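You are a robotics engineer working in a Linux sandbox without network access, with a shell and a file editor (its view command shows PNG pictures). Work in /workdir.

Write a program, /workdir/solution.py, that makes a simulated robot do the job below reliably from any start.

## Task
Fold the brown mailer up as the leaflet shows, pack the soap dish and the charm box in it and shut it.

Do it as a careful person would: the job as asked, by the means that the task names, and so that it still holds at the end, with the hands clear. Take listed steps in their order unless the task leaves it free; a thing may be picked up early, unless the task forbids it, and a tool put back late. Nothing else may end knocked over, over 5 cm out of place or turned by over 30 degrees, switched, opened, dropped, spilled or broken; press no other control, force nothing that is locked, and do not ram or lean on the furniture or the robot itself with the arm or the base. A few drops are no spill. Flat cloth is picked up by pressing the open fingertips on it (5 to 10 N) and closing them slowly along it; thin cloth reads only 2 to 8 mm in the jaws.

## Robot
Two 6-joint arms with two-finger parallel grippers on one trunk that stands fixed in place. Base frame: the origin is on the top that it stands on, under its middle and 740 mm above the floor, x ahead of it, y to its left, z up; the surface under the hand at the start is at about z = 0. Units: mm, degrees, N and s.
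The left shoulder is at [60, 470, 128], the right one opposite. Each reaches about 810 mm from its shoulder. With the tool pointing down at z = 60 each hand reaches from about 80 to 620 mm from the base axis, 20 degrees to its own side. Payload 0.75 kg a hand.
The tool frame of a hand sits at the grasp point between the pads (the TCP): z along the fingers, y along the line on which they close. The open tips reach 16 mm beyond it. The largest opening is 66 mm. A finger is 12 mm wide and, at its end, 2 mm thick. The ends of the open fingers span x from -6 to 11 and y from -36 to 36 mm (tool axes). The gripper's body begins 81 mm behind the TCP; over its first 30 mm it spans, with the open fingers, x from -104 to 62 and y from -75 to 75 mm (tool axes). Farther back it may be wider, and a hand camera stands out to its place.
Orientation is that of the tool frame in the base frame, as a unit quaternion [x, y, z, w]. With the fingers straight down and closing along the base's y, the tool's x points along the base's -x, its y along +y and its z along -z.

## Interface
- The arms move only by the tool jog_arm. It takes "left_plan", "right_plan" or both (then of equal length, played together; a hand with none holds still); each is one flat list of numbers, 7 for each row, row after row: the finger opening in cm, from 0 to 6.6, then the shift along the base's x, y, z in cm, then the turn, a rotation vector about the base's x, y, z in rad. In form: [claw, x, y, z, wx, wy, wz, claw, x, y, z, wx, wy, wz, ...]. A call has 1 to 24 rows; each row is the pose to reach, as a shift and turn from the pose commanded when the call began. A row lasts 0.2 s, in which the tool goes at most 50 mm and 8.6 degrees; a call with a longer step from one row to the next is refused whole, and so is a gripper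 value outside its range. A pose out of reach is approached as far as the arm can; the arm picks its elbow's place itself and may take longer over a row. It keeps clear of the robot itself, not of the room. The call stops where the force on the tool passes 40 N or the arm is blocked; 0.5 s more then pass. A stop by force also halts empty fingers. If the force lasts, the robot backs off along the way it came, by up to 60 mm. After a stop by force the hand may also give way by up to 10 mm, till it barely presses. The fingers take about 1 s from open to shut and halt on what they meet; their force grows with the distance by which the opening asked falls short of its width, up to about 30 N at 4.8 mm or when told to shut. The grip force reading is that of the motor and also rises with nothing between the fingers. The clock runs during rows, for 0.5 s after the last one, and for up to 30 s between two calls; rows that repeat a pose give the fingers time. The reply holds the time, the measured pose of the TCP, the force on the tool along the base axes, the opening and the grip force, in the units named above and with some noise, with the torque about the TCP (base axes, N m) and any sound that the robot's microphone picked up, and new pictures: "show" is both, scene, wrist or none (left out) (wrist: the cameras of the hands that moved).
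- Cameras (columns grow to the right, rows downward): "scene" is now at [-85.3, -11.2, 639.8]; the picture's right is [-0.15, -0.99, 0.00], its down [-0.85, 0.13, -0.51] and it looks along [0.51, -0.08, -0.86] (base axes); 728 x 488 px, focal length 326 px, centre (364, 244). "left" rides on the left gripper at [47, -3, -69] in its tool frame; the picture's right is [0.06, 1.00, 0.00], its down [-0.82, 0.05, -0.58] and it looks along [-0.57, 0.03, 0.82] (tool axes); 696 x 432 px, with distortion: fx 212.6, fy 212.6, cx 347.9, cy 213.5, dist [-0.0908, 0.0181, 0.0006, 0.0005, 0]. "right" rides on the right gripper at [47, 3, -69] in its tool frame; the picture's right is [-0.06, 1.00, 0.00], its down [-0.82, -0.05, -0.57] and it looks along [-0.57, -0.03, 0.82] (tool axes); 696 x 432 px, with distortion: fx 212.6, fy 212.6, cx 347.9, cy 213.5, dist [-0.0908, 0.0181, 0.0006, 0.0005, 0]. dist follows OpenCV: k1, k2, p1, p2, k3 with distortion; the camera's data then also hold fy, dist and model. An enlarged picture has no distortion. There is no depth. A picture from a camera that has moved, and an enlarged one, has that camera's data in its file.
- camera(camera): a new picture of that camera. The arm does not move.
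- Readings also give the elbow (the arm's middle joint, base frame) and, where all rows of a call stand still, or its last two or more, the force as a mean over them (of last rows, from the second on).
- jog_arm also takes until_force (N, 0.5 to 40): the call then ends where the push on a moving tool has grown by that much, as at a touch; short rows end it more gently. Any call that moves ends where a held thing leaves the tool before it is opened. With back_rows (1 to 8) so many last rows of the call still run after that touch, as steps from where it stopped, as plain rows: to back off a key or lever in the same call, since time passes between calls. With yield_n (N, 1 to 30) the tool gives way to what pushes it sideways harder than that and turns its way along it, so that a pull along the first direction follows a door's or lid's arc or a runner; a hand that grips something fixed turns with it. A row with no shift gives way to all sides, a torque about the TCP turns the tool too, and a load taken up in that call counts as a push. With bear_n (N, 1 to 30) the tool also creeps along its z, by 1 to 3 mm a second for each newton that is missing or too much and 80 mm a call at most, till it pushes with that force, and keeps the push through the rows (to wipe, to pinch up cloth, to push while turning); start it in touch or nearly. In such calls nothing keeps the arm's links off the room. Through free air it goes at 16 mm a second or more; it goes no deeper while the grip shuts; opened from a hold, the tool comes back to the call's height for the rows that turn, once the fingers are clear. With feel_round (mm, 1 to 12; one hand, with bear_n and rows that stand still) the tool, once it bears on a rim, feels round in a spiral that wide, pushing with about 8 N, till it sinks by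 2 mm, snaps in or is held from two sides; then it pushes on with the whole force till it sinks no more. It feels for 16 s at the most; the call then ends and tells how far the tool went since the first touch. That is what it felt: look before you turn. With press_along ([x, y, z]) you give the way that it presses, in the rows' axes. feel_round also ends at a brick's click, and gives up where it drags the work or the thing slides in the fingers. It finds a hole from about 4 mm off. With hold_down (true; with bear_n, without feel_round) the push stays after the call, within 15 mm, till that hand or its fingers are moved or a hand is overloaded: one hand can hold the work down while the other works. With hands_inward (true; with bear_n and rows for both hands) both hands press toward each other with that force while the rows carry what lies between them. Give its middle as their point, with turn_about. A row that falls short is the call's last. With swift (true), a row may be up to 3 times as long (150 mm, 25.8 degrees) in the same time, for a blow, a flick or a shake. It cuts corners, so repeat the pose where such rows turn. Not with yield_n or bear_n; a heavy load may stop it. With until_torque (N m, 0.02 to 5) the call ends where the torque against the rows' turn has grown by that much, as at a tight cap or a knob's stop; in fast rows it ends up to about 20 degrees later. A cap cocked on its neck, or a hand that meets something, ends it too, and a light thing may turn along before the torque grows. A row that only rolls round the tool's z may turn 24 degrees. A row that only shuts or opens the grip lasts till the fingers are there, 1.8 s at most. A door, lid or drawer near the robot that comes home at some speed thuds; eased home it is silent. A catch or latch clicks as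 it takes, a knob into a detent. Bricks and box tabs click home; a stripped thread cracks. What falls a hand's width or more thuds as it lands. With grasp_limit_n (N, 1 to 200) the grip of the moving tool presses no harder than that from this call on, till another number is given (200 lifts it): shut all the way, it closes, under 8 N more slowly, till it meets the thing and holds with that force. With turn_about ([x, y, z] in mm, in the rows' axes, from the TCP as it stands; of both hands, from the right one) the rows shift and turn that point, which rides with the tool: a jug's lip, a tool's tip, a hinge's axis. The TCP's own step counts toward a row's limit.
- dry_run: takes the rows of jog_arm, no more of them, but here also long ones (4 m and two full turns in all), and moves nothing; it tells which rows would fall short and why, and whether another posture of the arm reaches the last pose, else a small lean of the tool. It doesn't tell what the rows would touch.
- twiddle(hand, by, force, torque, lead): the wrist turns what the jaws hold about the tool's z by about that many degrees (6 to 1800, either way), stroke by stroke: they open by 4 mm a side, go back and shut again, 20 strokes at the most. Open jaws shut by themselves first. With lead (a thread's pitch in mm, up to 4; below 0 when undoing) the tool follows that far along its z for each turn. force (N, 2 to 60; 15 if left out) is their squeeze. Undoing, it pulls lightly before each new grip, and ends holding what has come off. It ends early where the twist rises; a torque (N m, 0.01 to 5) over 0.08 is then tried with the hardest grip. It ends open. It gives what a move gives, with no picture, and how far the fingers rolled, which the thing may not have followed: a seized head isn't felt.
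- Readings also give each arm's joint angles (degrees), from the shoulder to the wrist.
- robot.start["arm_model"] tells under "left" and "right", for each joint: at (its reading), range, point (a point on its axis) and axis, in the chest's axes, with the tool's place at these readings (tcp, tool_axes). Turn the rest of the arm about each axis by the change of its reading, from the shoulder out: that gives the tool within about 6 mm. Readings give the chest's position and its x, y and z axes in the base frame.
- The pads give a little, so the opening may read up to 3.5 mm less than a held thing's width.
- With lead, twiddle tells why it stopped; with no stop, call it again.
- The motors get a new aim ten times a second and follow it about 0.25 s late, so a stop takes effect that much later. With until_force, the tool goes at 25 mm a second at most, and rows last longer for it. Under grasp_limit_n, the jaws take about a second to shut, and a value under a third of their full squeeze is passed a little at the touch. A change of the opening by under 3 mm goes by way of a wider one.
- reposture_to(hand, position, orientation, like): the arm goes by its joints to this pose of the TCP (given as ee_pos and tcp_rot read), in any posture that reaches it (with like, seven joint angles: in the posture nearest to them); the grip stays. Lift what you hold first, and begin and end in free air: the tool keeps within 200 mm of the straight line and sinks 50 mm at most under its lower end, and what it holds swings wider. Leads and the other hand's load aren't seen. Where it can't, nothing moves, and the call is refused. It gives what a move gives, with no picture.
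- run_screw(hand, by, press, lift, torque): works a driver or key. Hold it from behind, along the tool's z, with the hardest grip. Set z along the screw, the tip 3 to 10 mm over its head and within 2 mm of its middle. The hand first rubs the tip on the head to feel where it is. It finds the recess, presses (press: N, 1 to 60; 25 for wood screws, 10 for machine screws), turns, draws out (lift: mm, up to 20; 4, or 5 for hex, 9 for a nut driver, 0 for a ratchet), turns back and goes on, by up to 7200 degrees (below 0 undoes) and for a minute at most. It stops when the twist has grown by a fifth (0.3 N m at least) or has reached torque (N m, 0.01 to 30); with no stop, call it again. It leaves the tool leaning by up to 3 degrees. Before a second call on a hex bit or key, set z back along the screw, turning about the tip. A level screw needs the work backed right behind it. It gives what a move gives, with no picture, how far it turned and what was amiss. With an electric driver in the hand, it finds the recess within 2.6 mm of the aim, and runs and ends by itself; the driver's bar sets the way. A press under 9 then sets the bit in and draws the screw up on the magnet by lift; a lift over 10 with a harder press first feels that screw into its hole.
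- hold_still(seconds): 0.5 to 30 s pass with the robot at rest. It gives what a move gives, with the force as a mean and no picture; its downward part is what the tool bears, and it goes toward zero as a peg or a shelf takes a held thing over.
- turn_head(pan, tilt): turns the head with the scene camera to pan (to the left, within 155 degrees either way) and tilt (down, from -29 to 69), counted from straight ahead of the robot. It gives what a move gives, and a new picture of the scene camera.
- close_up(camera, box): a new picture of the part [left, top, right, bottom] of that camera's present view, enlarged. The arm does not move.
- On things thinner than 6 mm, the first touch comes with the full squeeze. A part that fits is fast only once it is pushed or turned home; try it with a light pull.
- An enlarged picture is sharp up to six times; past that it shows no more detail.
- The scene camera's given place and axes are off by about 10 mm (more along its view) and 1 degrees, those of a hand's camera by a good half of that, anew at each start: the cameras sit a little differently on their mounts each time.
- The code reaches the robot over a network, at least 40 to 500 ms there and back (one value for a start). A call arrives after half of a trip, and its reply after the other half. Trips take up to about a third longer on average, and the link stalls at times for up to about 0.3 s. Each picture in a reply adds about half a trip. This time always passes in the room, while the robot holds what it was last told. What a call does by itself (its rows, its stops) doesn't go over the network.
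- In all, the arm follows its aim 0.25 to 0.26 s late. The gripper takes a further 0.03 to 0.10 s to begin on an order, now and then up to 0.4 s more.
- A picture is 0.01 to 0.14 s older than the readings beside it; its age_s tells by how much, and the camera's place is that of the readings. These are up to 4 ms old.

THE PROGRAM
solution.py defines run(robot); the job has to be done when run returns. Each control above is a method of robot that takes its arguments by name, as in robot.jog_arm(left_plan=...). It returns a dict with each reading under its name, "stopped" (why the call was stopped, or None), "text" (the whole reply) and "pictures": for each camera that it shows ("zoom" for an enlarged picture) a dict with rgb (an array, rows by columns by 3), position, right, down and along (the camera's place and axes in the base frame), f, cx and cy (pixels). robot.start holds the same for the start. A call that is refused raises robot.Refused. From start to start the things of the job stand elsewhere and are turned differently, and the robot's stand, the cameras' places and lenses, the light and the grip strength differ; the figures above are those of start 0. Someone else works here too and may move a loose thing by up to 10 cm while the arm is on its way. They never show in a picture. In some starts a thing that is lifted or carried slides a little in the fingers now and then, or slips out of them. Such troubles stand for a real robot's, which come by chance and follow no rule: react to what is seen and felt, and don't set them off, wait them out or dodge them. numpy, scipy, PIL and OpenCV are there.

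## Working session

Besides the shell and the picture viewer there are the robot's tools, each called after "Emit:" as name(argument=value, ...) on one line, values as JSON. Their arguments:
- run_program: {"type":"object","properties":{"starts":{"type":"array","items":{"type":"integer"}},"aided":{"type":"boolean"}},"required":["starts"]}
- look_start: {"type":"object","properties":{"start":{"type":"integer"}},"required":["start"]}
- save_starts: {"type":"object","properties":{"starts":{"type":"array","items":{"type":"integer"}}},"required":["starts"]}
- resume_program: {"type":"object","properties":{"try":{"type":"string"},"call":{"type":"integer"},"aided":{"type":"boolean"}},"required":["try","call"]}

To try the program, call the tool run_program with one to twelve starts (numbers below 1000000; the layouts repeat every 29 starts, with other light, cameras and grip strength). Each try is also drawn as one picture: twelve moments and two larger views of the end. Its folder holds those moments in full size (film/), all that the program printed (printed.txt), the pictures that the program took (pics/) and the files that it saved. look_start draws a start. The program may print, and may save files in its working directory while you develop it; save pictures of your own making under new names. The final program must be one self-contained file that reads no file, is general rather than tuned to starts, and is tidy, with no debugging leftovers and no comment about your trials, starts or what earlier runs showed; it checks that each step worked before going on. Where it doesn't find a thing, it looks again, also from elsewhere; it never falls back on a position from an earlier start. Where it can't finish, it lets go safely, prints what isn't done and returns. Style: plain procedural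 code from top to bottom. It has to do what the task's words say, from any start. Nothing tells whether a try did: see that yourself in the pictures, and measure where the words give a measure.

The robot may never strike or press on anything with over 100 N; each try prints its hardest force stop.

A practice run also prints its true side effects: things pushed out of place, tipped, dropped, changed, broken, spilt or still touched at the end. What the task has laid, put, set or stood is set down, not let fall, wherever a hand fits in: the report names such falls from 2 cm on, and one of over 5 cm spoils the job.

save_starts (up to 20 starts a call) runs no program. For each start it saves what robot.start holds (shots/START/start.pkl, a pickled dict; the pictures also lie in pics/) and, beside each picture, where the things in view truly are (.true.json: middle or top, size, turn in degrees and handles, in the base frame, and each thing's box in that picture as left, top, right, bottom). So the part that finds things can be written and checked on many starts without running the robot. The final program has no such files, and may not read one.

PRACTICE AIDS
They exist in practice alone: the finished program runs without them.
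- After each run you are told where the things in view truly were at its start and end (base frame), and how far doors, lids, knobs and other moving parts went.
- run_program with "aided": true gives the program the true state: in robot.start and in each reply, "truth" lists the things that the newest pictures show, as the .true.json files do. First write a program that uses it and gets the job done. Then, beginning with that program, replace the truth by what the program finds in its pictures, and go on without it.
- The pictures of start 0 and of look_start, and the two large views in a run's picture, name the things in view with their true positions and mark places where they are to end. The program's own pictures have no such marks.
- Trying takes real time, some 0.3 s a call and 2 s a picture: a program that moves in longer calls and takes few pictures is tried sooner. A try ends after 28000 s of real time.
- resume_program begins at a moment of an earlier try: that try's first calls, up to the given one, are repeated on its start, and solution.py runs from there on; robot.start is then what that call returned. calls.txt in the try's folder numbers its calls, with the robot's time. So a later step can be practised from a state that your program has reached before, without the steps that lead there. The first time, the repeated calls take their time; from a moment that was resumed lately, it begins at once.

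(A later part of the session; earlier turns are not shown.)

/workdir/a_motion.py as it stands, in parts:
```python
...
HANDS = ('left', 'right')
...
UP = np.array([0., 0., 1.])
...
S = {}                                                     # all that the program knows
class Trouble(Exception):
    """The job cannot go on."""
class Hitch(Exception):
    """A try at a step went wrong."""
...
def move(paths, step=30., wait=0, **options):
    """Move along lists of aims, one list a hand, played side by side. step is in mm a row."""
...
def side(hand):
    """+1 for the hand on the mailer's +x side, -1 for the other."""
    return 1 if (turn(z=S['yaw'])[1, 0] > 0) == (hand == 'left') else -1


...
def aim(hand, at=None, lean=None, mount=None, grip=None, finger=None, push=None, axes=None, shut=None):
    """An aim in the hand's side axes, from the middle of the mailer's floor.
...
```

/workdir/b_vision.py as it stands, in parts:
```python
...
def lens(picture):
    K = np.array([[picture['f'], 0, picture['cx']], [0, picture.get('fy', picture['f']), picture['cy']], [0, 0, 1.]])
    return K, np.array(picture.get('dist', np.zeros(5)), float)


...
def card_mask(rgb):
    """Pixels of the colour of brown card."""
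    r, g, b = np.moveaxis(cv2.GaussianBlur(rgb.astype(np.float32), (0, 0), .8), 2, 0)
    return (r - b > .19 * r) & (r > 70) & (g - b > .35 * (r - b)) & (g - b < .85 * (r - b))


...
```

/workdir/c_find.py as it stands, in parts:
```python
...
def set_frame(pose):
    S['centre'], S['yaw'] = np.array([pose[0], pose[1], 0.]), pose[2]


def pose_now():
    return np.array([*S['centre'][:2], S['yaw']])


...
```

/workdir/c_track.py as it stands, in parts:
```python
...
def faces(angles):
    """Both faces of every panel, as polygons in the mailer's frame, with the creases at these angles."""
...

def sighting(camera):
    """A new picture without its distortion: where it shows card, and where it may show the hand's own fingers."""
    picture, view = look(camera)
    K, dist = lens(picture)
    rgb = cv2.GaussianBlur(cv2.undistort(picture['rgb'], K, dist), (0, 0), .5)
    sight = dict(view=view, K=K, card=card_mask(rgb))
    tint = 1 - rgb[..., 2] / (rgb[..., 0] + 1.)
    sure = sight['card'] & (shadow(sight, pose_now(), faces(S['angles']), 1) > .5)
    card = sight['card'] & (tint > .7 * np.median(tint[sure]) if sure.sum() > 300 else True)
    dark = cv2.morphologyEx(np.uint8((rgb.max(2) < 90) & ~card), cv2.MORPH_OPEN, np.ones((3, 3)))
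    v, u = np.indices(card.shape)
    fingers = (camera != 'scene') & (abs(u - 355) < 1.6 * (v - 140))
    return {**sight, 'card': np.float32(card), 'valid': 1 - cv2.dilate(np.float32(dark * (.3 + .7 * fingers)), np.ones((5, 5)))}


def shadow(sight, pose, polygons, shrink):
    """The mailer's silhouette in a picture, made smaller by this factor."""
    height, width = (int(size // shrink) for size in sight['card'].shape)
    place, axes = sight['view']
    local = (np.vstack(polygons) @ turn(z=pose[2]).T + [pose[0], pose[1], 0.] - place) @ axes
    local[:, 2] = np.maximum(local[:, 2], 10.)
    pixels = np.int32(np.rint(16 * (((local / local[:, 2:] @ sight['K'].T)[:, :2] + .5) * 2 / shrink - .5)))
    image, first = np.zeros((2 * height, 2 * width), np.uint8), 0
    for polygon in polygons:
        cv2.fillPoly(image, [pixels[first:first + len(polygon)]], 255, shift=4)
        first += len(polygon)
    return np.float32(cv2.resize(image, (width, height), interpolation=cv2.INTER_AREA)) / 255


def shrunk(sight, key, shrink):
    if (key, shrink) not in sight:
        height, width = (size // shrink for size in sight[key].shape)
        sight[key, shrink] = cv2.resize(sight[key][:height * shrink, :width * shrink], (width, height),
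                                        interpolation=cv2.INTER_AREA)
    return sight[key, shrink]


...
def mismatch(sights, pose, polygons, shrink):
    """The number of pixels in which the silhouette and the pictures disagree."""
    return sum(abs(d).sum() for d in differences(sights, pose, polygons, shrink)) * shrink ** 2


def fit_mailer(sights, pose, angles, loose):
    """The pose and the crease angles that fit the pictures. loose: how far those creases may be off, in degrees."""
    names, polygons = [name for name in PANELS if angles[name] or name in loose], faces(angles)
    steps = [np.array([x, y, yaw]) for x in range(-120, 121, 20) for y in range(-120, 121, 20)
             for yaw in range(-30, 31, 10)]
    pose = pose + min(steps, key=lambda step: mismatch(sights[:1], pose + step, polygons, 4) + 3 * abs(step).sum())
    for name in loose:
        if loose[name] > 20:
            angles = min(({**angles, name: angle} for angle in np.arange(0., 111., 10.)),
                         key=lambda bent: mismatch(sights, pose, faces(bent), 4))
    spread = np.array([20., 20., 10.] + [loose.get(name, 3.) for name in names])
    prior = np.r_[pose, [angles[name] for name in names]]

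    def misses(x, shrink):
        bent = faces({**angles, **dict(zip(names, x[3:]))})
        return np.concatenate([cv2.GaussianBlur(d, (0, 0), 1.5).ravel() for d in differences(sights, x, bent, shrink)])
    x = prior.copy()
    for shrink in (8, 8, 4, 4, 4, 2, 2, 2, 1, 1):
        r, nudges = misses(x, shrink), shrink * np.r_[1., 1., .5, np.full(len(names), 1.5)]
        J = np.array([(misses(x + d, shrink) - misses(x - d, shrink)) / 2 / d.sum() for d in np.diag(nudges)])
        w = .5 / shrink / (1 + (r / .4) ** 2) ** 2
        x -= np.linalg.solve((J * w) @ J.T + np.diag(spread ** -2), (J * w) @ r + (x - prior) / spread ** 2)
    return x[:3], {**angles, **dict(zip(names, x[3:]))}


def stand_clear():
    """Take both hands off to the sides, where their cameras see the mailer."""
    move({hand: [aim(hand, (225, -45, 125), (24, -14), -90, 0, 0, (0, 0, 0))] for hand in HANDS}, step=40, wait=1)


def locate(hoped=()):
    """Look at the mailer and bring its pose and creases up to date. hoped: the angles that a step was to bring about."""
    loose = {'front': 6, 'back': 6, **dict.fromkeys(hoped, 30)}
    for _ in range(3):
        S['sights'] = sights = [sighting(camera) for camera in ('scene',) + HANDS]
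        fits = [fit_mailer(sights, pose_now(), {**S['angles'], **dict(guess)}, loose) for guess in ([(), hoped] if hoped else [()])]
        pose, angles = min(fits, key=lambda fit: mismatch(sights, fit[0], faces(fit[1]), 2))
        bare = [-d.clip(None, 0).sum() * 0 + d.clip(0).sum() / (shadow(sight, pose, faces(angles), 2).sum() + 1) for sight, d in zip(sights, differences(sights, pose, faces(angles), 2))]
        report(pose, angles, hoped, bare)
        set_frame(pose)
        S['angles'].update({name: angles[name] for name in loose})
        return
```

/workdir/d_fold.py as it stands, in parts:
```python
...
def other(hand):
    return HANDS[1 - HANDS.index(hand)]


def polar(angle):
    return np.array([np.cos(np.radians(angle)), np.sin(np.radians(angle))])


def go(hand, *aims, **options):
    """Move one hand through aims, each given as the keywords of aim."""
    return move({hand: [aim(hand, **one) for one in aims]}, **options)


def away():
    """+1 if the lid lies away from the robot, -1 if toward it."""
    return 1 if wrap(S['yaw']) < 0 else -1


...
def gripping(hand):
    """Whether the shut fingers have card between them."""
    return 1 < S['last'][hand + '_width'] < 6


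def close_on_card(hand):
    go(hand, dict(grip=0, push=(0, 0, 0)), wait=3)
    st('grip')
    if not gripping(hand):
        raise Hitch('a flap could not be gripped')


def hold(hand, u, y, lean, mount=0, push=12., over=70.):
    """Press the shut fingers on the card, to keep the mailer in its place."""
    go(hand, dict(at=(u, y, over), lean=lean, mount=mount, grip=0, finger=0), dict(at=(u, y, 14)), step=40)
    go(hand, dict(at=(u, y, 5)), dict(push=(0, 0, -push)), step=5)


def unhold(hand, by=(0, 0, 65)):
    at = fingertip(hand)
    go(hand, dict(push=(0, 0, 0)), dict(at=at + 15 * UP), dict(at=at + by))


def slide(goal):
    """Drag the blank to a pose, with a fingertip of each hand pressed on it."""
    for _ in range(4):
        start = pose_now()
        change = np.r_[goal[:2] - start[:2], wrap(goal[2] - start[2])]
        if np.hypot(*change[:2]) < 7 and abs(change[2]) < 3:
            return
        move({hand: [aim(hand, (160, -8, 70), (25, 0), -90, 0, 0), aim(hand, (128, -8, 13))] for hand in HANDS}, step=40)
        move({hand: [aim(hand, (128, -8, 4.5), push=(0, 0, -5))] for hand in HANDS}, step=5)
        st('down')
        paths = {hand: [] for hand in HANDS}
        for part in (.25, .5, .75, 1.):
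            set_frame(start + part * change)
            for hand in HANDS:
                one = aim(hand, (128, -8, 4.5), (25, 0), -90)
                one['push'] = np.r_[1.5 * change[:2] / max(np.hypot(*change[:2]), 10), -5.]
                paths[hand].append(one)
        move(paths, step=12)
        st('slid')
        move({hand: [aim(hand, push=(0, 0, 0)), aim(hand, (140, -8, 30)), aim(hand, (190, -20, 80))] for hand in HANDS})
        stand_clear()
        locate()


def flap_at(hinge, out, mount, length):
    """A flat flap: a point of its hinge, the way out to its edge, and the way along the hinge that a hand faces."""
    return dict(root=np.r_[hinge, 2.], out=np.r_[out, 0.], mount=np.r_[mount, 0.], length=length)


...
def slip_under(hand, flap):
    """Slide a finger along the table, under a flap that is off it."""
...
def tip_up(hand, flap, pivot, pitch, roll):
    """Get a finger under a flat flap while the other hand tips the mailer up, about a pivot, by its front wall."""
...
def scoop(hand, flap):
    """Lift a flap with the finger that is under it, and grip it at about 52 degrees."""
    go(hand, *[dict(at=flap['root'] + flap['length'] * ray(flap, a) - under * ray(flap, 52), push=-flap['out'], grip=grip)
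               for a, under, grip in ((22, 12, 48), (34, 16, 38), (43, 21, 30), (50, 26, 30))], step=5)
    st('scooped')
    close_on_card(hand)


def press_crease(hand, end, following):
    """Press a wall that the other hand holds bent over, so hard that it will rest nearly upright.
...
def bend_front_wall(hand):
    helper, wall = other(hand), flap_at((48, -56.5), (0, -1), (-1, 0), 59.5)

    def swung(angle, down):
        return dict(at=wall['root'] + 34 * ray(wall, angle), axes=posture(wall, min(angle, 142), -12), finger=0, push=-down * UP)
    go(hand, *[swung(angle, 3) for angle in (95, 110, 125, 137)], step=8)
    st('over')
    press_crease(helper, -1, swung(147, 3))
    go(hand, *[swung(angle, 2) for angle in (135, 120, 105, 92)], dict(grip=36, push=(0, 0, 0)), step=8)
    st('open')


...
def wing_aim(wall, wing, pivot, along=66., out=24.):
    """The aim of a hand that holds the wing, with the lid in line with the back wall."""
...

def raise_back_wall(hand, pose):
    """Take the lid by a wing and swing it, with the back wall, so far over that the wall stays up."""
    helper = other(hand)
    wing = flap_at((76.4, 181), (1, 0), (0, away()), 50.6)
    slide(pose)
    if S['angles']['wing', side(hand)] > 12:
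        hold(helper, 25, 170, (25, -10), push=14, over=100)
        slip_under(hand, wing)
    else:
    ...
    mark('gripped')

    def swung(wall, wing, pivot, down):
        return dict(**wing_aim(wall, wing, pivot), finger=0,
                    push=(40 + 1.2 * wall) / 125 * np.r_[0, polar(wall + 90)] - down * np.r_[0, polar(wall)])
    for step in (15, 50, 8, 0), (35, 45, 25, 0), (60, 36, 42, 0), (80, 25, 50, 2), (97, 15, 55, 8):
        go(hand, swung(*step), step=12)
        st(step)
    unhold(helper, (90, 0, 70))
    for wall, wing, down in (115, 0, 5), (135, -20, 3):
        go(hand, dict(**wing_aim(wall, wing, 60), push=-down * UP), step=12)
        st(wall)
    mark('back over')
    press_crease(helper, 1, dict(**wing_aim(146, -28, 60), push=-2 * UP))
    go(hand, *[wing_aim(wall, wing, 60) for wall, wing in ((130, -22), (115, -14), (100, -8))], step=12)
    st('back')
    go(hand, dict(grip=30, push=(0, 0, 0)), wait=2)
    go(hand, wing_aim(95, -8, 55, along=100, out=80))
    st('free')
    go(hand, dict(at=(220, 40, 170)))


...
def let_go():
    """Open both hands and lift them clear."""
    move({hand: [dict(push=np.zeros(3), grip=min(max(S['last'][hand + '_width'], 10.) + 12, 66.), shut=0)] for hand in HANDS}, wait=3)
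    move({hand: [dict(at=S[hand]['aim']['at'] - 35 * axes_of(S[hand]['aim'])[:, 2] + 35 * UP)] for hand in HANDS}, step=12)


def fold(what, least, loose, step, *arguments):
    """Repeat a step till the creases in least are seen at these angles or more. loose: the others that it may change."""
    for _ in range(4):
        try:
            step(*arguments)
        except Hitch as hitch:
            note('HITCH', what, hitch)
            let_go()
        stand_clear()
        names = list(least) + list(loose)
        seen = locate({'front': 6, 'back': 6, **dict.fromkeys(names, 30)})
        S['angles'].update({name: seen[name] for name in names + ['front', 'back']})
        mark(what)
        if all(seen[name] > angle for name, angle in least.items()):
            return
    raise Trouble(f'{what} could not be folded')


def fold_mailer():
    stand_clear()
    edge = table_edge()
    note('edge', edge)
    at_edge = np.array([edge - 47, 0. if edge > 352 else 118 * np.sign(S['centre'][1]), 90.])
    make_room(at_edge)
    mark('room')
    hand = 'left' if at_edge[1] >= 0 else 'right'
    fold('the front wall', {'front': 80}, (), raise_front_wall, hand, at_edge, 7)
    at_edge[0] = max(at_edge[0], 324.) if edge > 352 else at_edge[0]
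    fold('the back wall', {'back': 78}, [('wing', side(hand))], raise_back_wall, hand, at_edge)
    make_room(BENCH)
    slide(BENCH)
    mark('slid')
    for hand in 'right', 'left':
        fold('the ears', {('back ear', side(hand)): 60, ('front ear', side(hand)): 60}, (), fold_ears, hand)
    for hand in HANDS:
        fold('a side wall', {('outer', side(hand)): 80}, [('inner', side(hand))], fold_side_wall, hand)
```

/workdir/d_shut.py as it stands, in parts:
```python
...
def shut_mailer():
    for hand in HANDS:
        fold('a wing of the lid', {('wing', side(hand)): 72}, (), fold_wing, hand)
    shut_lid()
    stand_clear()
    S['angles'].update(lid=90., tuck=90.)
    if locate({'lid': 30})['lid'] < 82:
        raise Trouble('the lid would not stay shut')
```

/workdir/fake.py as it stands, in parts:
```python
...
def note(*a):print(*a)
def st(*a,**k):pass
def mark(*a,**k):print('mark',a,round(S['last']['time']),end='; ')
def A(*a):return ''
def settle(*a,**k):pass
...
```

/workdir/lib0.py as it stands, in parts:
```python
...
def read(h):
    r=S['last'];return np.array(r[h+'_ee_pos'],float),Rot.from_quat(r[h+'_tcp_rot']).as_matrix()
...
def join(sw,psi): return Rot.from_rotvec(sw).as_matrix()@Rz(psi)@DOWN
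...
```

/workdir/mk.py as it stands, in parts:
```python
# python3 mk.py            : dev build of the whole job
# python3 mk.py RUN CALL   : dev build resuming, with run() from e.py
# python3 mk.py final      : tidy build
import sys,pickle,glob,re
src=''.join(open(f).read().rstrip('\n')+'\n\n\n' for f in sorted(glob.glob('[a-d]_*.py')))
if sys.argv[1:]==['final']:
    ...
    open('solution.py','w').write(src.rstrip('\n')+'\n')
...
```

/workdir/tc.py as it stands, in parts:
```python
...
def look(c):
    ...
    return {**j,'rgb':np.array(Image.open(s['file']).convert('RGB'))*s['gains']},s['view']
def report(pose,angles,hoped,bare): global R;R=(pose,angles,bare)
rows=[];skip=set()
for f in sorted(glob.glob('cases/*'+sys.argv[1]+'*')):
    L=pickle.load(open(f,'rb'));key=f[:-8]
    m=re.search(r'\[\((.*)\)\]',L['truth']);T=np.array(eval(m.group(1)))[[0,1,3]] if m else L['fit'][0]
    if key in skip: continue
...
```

View /workdir/v/a.png

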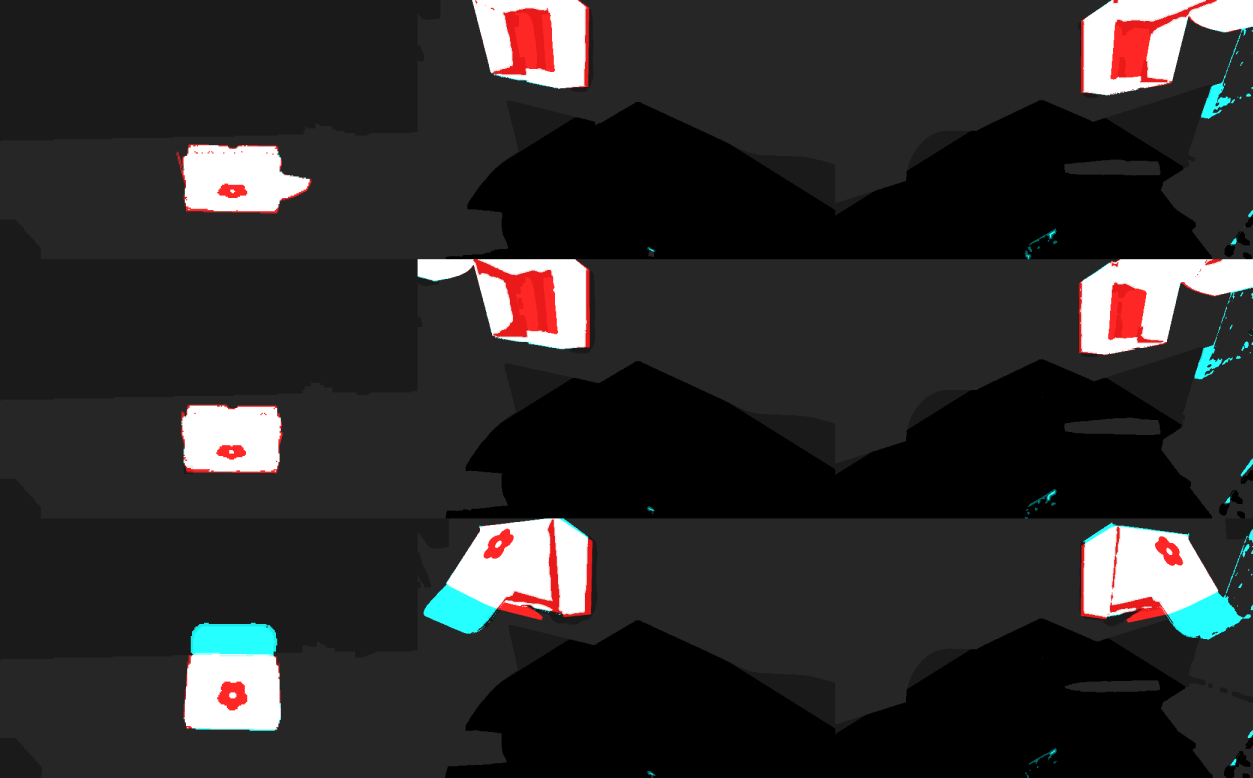

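```bash
cd /workdir && python3 - <<'EOF'
s=open('c_track.py').read()
old=s[s.index('def sighting(camera):'):s.index('def shadow(')]
new='''def sighting(camera):
    """A new picture without its distortion: where it shows card, and how far each pixel can be trusted."""
    picture, view = look(camera)
    K, dist = lens(picture)
    rgb = cv2.GaussianBlur(cv2.undistort(picture['rgb'], K, dist), (0, 0), .5)
    sight = dict(view=view, K=K, card=card_mask(rgb))
    tint = 1 - rgb[..., 2] / (rgb[..., 0] + 1.)
    sure = sight['card'] & (shadow(sight, pose_now(), faces(S['angles']), 1) > .5)
    warm = tint > (.7 * np.median(tint[sure]) if sure.sum() > 300 else .2)
    card = sight['card'] & warm
    dark = cv2.morphologyEx(np.uint8((rgb.max(2) < 90) & ~card), cv2.MORPH_OPEN, np.ones((3, 3)))
    v, u = np.indices(card.shape)
    fingers = (camera != 'scene') & (abs(u - 355) < 1.6 * (v - 140))
    doubt = cv2.dilate(np.float32(dark * (.3 + .7 * (fingers | warm))), np.ones((5, 5)))
    return {**sight, 'card': np.float32(card), 'valid': 1 - doubt}


'''
s=s.replace(old,new)
old=s[s.index('def stand_clear('):]
new='''def stand_clear(height=125.):
    """Take both hands off to the sides, where their cameras see the mailer."""
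    move({hand: [aim(hand, (225, -45, height), (24, -14), -90, 0, 0, (0, 0, 0), shut=0)] for hand in HANDS}, step=40, wait=1)


def uncovered(sight, pose, angles):
    """The share of the mailer's silhouette in which a picture shows no card."""
    area = shadow(sight, pose, faces(angles), 2) * shrunk(sight, 'valid', 2)
    return 1 - (area * shrunk(sight, 'card', 2)).sum() / (area.sum() + 1)


def locate(hoped=None):
    """Look at the mailer and bring its pose and creases up to date. hoped: the angles that a step was to bring about."""
    guesses = [S['angles']] + ([{**S['angles'], **hoped}] if hoped else [])
    loose = {'front': 6, 'back': 6, **dict.fromkeys(hoped or (), 30)}
    for height in (125., 180., 230.):
        stand_clear(height)
        S['sights'] = sights = [sighting(camera) for camera in ('scene',) + HANDS]
        pose, angles = min((fit_mailer(sights, pose_now(), guess, loose) for guess in guesses),
                           key=lambda fit: mismatch(sights, fit[0], faces(fit[1]), 2))
        report(pose, angles, hoped, [uncovered(sight, pose, angles) for sight in sights])
        set_frame(pose)
        if np.mean([uncovered(sight, pose, angles) for sight in sights]) < .35:
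            S['angles'].update({name: angles[name] for name in loose})
            return
    raise Trouble('the mailer was lost from sight')
'''
s=s.replace(old,new)
open('c_track.py','w').write(s)

s=open('d_fold.py').read()
s=s.replace("        stand_clear()\n        locate()\n","        locate()\n")
old=s[s.index('def fold(what'):s.index('def fold_mailer')]
new='''def fold(what, hoped, slack, step, *arguments):
    """Repeat a step till some creases are seen at the angles hoped for, less the slack."""
    for _ in range(4):
        try:
            step(*arguments)
        except Hitch as hitch:
            note('HITCH', what, hitch)
            let_go()
        locate(hoped)
        mark(what)
        if all(S['angles'][name] > angle - slack for name, angle in hoped.items()):
            return
    raise Trouble(f'{what} could not be folded')


'''
s=s.replace(old,new)
s=s.replace("fold('the front wall', {'front': 80}, (), raise","fold('the front wall', {'front': 88}, 8, raise")
s=s.replace("fold('the back wall', {'back': 78}, [('wing', side(hand))], raise","fold('the back wall', {'back': 88, ('wing', side(hand)): -10}, 10, raise")
s=s.replace("{('back ear', side(hand)): 60, ('front ear', side(hand)): 60}, (), fold_ears","{('back ear', side(hand)): 90, ('front ear', side(hand)): 90}, 28, fold_ears")
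s=s.replace("{('outer', side(hand)): 80}, [('inner', side(hand))], fold_side_wall","{('outer', side(hand)): 90, ('top', side(hand)): 85, ('inner', side(hand)): 95}, 12, fold_side_wall")
open('d_fold.py','w').write(s)
s=open('d_pack.py').read()
s=s.replace("            stand_clear()\n            locate()\n","            locate()\n")
open('d_pack.py','w').write(s)
s=open('d_shut.py').read()
s=s.replace("{('wing', side(hand)): 72}, (), fold_wing","{('wing', side(hand)): 85}, 18, fold_wing")
s=s.replace("""    stand_clear()
    S['angles'].update(lid=90., tuck=90.)
    if locate({'lid': 30})['lid'] < 82:""","""    locate({'lid': 90, 'tuck': 90})
    if S['angles']['lid'] < 82:""")
open('d_shut.py','w').write(s)
s=open('dev.py').read()
old=s[s.index('def report('):]
new='''def report(pose,angles,hoped,bare):
    note('   loc',pose,pose-pose_now(),np.round(100*np.array(bare)).astype(int),' '.join(f"{''.join(map(str,k))}={angles[k]:.0f}" for k in {'front':0,'back':0,**(hoped or {})}),'|',A(S['last']))
    n=S['robot'].n
    pickle.dump(dict(sights=[{k:(np.uint8(v) if k in('card','valid') else v) for k,v in s.items() if isinstance(k,str)} for s in S['sights']],pose=pose_now(),angles=S['angles'],hoped=hoped or {},fit=(pose,angles),truth=A(S['last'])),open(f'loc{n}.pkl','wb'))
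'''
s=s.replace(old,new);open('dev.py','w').write(s)
s=open('tc.py').read().replace("def report(","def stand_clear(h):pass\ndef report(");open('tc.py','w').write(s)
s=open('fake.py').read()
i=s.index('def locate(');j=s.index('\n',i)
s=s[:i]+"def locate(hoped=None): stand_clear();S['angles'].update(hoped or {})"+s[j:]
open('fake.py','w').write(s)
EOF
python3 tc.py 078_start1 | cut -c1-150
```

```text
078_start14_080 [-5.1  4.1  1.1] [5. 2. 1.] front=87 back=0 | fw=87 lfe=-9 rfe=-9 
078_start14_125 [-5.5  3.8  1.2] [9. 2. 2.] front=86 back=88 | lbe=-17 lfe=-9 rbe=-17 rfe=-9 rlwg=-2 
078_start14_174 [-5.   2.1  1.1] [8. 2. 2.] front=81 back=79 front ear-1=97 back ear-1=100 | lbe=94 lfe=88 rbe=-17 rfe=-9 rlwg=-2 
078_start14_204 [-5.8  2.4  1.1] [8. 2. 2.] front=80 back=79 front ear1=90 back ear1=93 | lbe=94 lfe=88 rbe=92 rfe=88 rlwg=-2 
078_start14_343 [-5.3  2.   0.7] [13. 25. 18.] front=89 back=87 wing1=71 | lbe=90 lfe=90 liw=97 low=90 lwt=82 rbe=90 rfe=90 riw=98 rlwg
078_start14_367 [-4.9  2.3  1.1] [12. 23. 15.] front=89 back=87 wing-1=89 | fw=87 lfe=90 liw=97 llwg=84 low=90 lwt=82 rbe=90 rfe=90 riw=
078_start14_407 [-2.8  2.1  1. ] [11.  9.  9.] front=91 back=90 lid=58 | lbe=90 lfe=90 liw=86 llwg=88 low=90 lwt=93 rfe=90 riw=86 rlw
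078_start17_076 [3.7 0.5 0.3] [4. 1. 2.] front=89 back=0 | fw=89 lfe=-15 rfe=-15 
078_start17_134 [ 3.3  0.9 -0. ] [7. 2. 3.] front=88 back=89 | lbe=-18 lfe=-15 rbe=-18 rfe=-15 
078_start17_183 [ 2.8 -1.1 -0.2] [7. 2. 4.] front=82 back=80 front ear-1=97 back ear-1=96 | lbe=88 lfe=89 rbe=-18 rfe=-15 
078_start17_212 [ 3.   0.5 -0.1] [8. 2. 3.] front=82 back=82 front ear1=95 back ear1=90 | lbe=88 lfe=89 rbe=83 rfe=90 
078_start17_354 [ 3.5 -0.   0.2] [ 9. 19. 16.] front=90 back=87 wing1=81 | lbe=90 lfe=90 liw=99 low=90 lwt=80 rbe=90 rfe=90 riw=99 rlwg
078_start17_374 [4.1 1.5 0.7] [10. 18. 13.] front=89 back=87 wing-1=83 | fw=86 lfe=90 liw=99 llwg=85 low=90 lwt=80 rbe=90 rfe=90 riw=
078_start17_414 [ 5.1  0.7 -0.2] [11.  9.  9.] front=89 back=91 lid=58 | Z=88 lfe=90 liw=99 llwg=88 low=90 lwt=80 l=58 rfe=90 riw=86 
078_start1_078 [ 9.4 -9.4 -2.1] [4. 1. 2.] front=89 back=-0 | fw=88 lfe=-13 rfe=-13 
078_start1_124 [ 8.8 -9.7 -1.2] [9. 2. 2.] front=88 back=88 | lbe=-14 lfe=-13 rbe=-14 rfe=-13 
078_start1_173 [ 9.  -6.3 -1.9] [9. 2. 3.] front=81 back=81 front ear-1=89 back ear-1=91 | lbe=88 lfe=88 rbe=-14 rfe=-13 
078_start1_204 [ 8.2 -6.  -1.8] [6. 1. 2.] front=80 back=77 front ear1=86 back ear1=95 | lbe=88 lfe=88 rbe=95 rfe=84 
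```

```bash
cd /workdir && python3 - <<'EOF'
s=open('c_track.py').read()
old=s[s.index("            angles = min(({**angles, name: angle}"):s.index("    spread = np.array([20.")]
new='''            angles = min(({**angles, name: angle} for angle in [angles[name], *range(0, 111, 10)]),
                         key=lambda bent: mismatch(sights, pose, faces(bent), 4) + 3 * abs(bent[name] - angles[name]))
'''
s=s.replace(old,new)
s=s.replace("loose = {'front': 6, 'back': 6, **","loose = {'front': 6, 'back': 6, 'lid': 3, **")
open('c_track.py','w').write(s)
s=open('d_fold.py').read()
old=s[s.index('def raise_back_wall('):s.index("    unhold(helper, (90, 0, 70))")]
new='''def take_wing(hand, pose):
    """Grip a wing of the flat lid."""
    helper, wing = other(hand), flap_at((76.4, 181), (1, 0), (0, away()), 50.6)
    slide(pose)
    if S['angles']['wing', side(hand)] > 12:
        hold(helper, 25, 170, (25, -10), push=14, over=100)
        slip_under(hand, wing)
    else:
        tip_up(hand, wing, np.array([62., 277., 0.]), 6, 2.5)
        hold(helper, 25, 170, (25, -10), push=14, over=100)
    scoop(hand, wing)
    unhold(helper, (0, 0, 80))


def raise_back_wall(hand, pose):
    """Take the lid by a wing and swing it, with the back wall, so far over that the wall stays up."""
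    helper, back, bent = other(hand), S['angles']['back'], S['angles']['wing', side(hand)]
    if back < 25:
        take_wing(hand, pose)
    hold(helper, 70, -5, (45, 0), 90 * away(), 14, 80)
    if back >= 25:
        go(hand, dict(**wing_aim(back, bent, 55, along=110, out=90), grip=50, finger=0), wing_aim(back, bent, 55, along=90, out=55))
        settle(hand)
        go(hand, wing_aim(back, bent, 55), step=12)
        close_on_card(hand)
    mark('gripped')

    def swung(wall, wing, pivot, down):
        return dict(**wing_aim(wall, wing, pivot), finger=0,
                    push=(40 + 1.2 * wall) / 125 * np.r_[0, polar(wall + 90)] - down * np.r_[0, polar(wall)])
    steps = (15, 50, 8, 0), (35, 45, 25, 0), (60, 36, 42, 0), (80, 25, 50, 2), (97, 15, 55, 8)
    go(hand, *[swung(*step) for step in steps if step[0] > min(back, 90)], step=12)
    st('swung')
'''
s=s.replace(old,new)
s=s.replace("""    for wall, wing, down in (115, 0, 5), (135, -20, 3):
        go(hand, dict(**wing_aim(wall, wing, 60), push=-down * UP), step=12)
        st(wall)
    mark('back over')
""","""    go(hand, dict(**wing_aim(115, 0, 60), push=-5 * UP), dict(**wing_aim(135, -20, 60), push=-3 * UP), step=12)
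    st('over')
    if not gripping(hand):
        raise Hitch('the wing slipped out')
""")
s=s.replace("""    st('over')
    press_crease(helper, -1""","""    st('over')
    if not gripping(hand):
        raise Hitch('the front wall slipped out')
    press_crease(helper, -1""")
open('d_fold.py','w').write(s)
EOF
python3 tc.py 078_start14 | cut -c1-150; python3 mk.py && python3 fake.py 16 && python3 fake.py 7
```

```text
078_start14_080 [-5.2  4.2  1.1] [4. 2. 1.] front=87 back=0 | fw=87 lfe=-9 rfe=-9 
078_start14_125 [-5.5  3.9  1.2] [9. 2. 2.] front=86 back=87 | lbe=-17 lfe=-9 rbe=-17 rfe=-9 rlwg=-2 
078_start14_174 [-5.   2.2  1.1] [8. 2. 2.] front=81 back=79 front ear-1=94 back ear-1=99 | lbe=94 lfe=88 rbe=-17 rfe=-9 rlwg=-2 
078_start14_204 [-5.8  2.4  1.1] [8. 2. 2.] front=80 back=80 front ear1=89 back ear1=93 | lbe=94 lfe=88 rbe=92 rfe=88 rlwg=-2 
078_start14_343 [-5.3  2.1  0.7] [13. 25. 18.] front=89 back=87 wing1=70 | lbe=90 lfe=90 liw=97 low=90 lwt=82 rbe=90 rfe=90 riw=98 rlwg
078_start14_367 [-5.1  2.6  1.1] [12. 23. 15.] front=88 back=87 wing-1=86 | fw=87 lfe=90 liw=97 llwg=84 low=90 lwt=82 rbe=90 rfe=90 riw=
078_start14_407 [-2.8  2.1  1. ] [11.  9.  9.] front=91 back=90 lid=58 | lbe=90 lfe=90 liw=86 llwg=88 low=90 lwt=93 rfe=90 riw=86 rlw
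mark ('surveyed',) 5; edge 370.0
mark ('room',) 10; mark ('front gripped',) 45; mark ('the front wall',) 75; mark ('gripped',) 116; mark ('the back wall',) 160; mark ('slid',) 169; mark ('the ears',) 220; mark ('the ears',) 271; mark ('side up',) 313; mark ('deep',) 342; mark ('a side wall',) 352; mark ('side up',) 394; mark ('deep',) 408; mark ('a side wall',) 418; mark ('packed',) 449; mark ('packed',) 478; mark ('a wing of the lid',) 515; mark ('a wing of the lid',) 552; mark ('creased',) 579; mark ('bent',) 589; mark ('entered',) 598; The mailer is folded, packed and shut.
time 625.7999999999993
mark ('surveyed',) 5; edge 318.0
mark ('room',) 10; mark ('front gripped',) 46; mark ('the front wall',) 75; mark ('gripped',) 117; mark ('the back wall',) 161; mark ('slid',) 186; mark ('the ears',) 237; mark ('the ears',) 288; mark ('side up',) 329; mark ('deep',) 358; mark ('a side wall',) 369; mark ('side up',) 410; mark ('deep',) 425; mark ('a side wall',) 435; mark ('packed',) 468; mark ('packed',) 492; mark ('packed',) 529; mark ('a wing of the lid',) 566; mark ('a wing of the lid',) 603; mark ('creased',) 630; mark ('bent',) 640; mark ('entered',) 649; The mailer is folded, packed and shut.
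time 676.7999999999984
```

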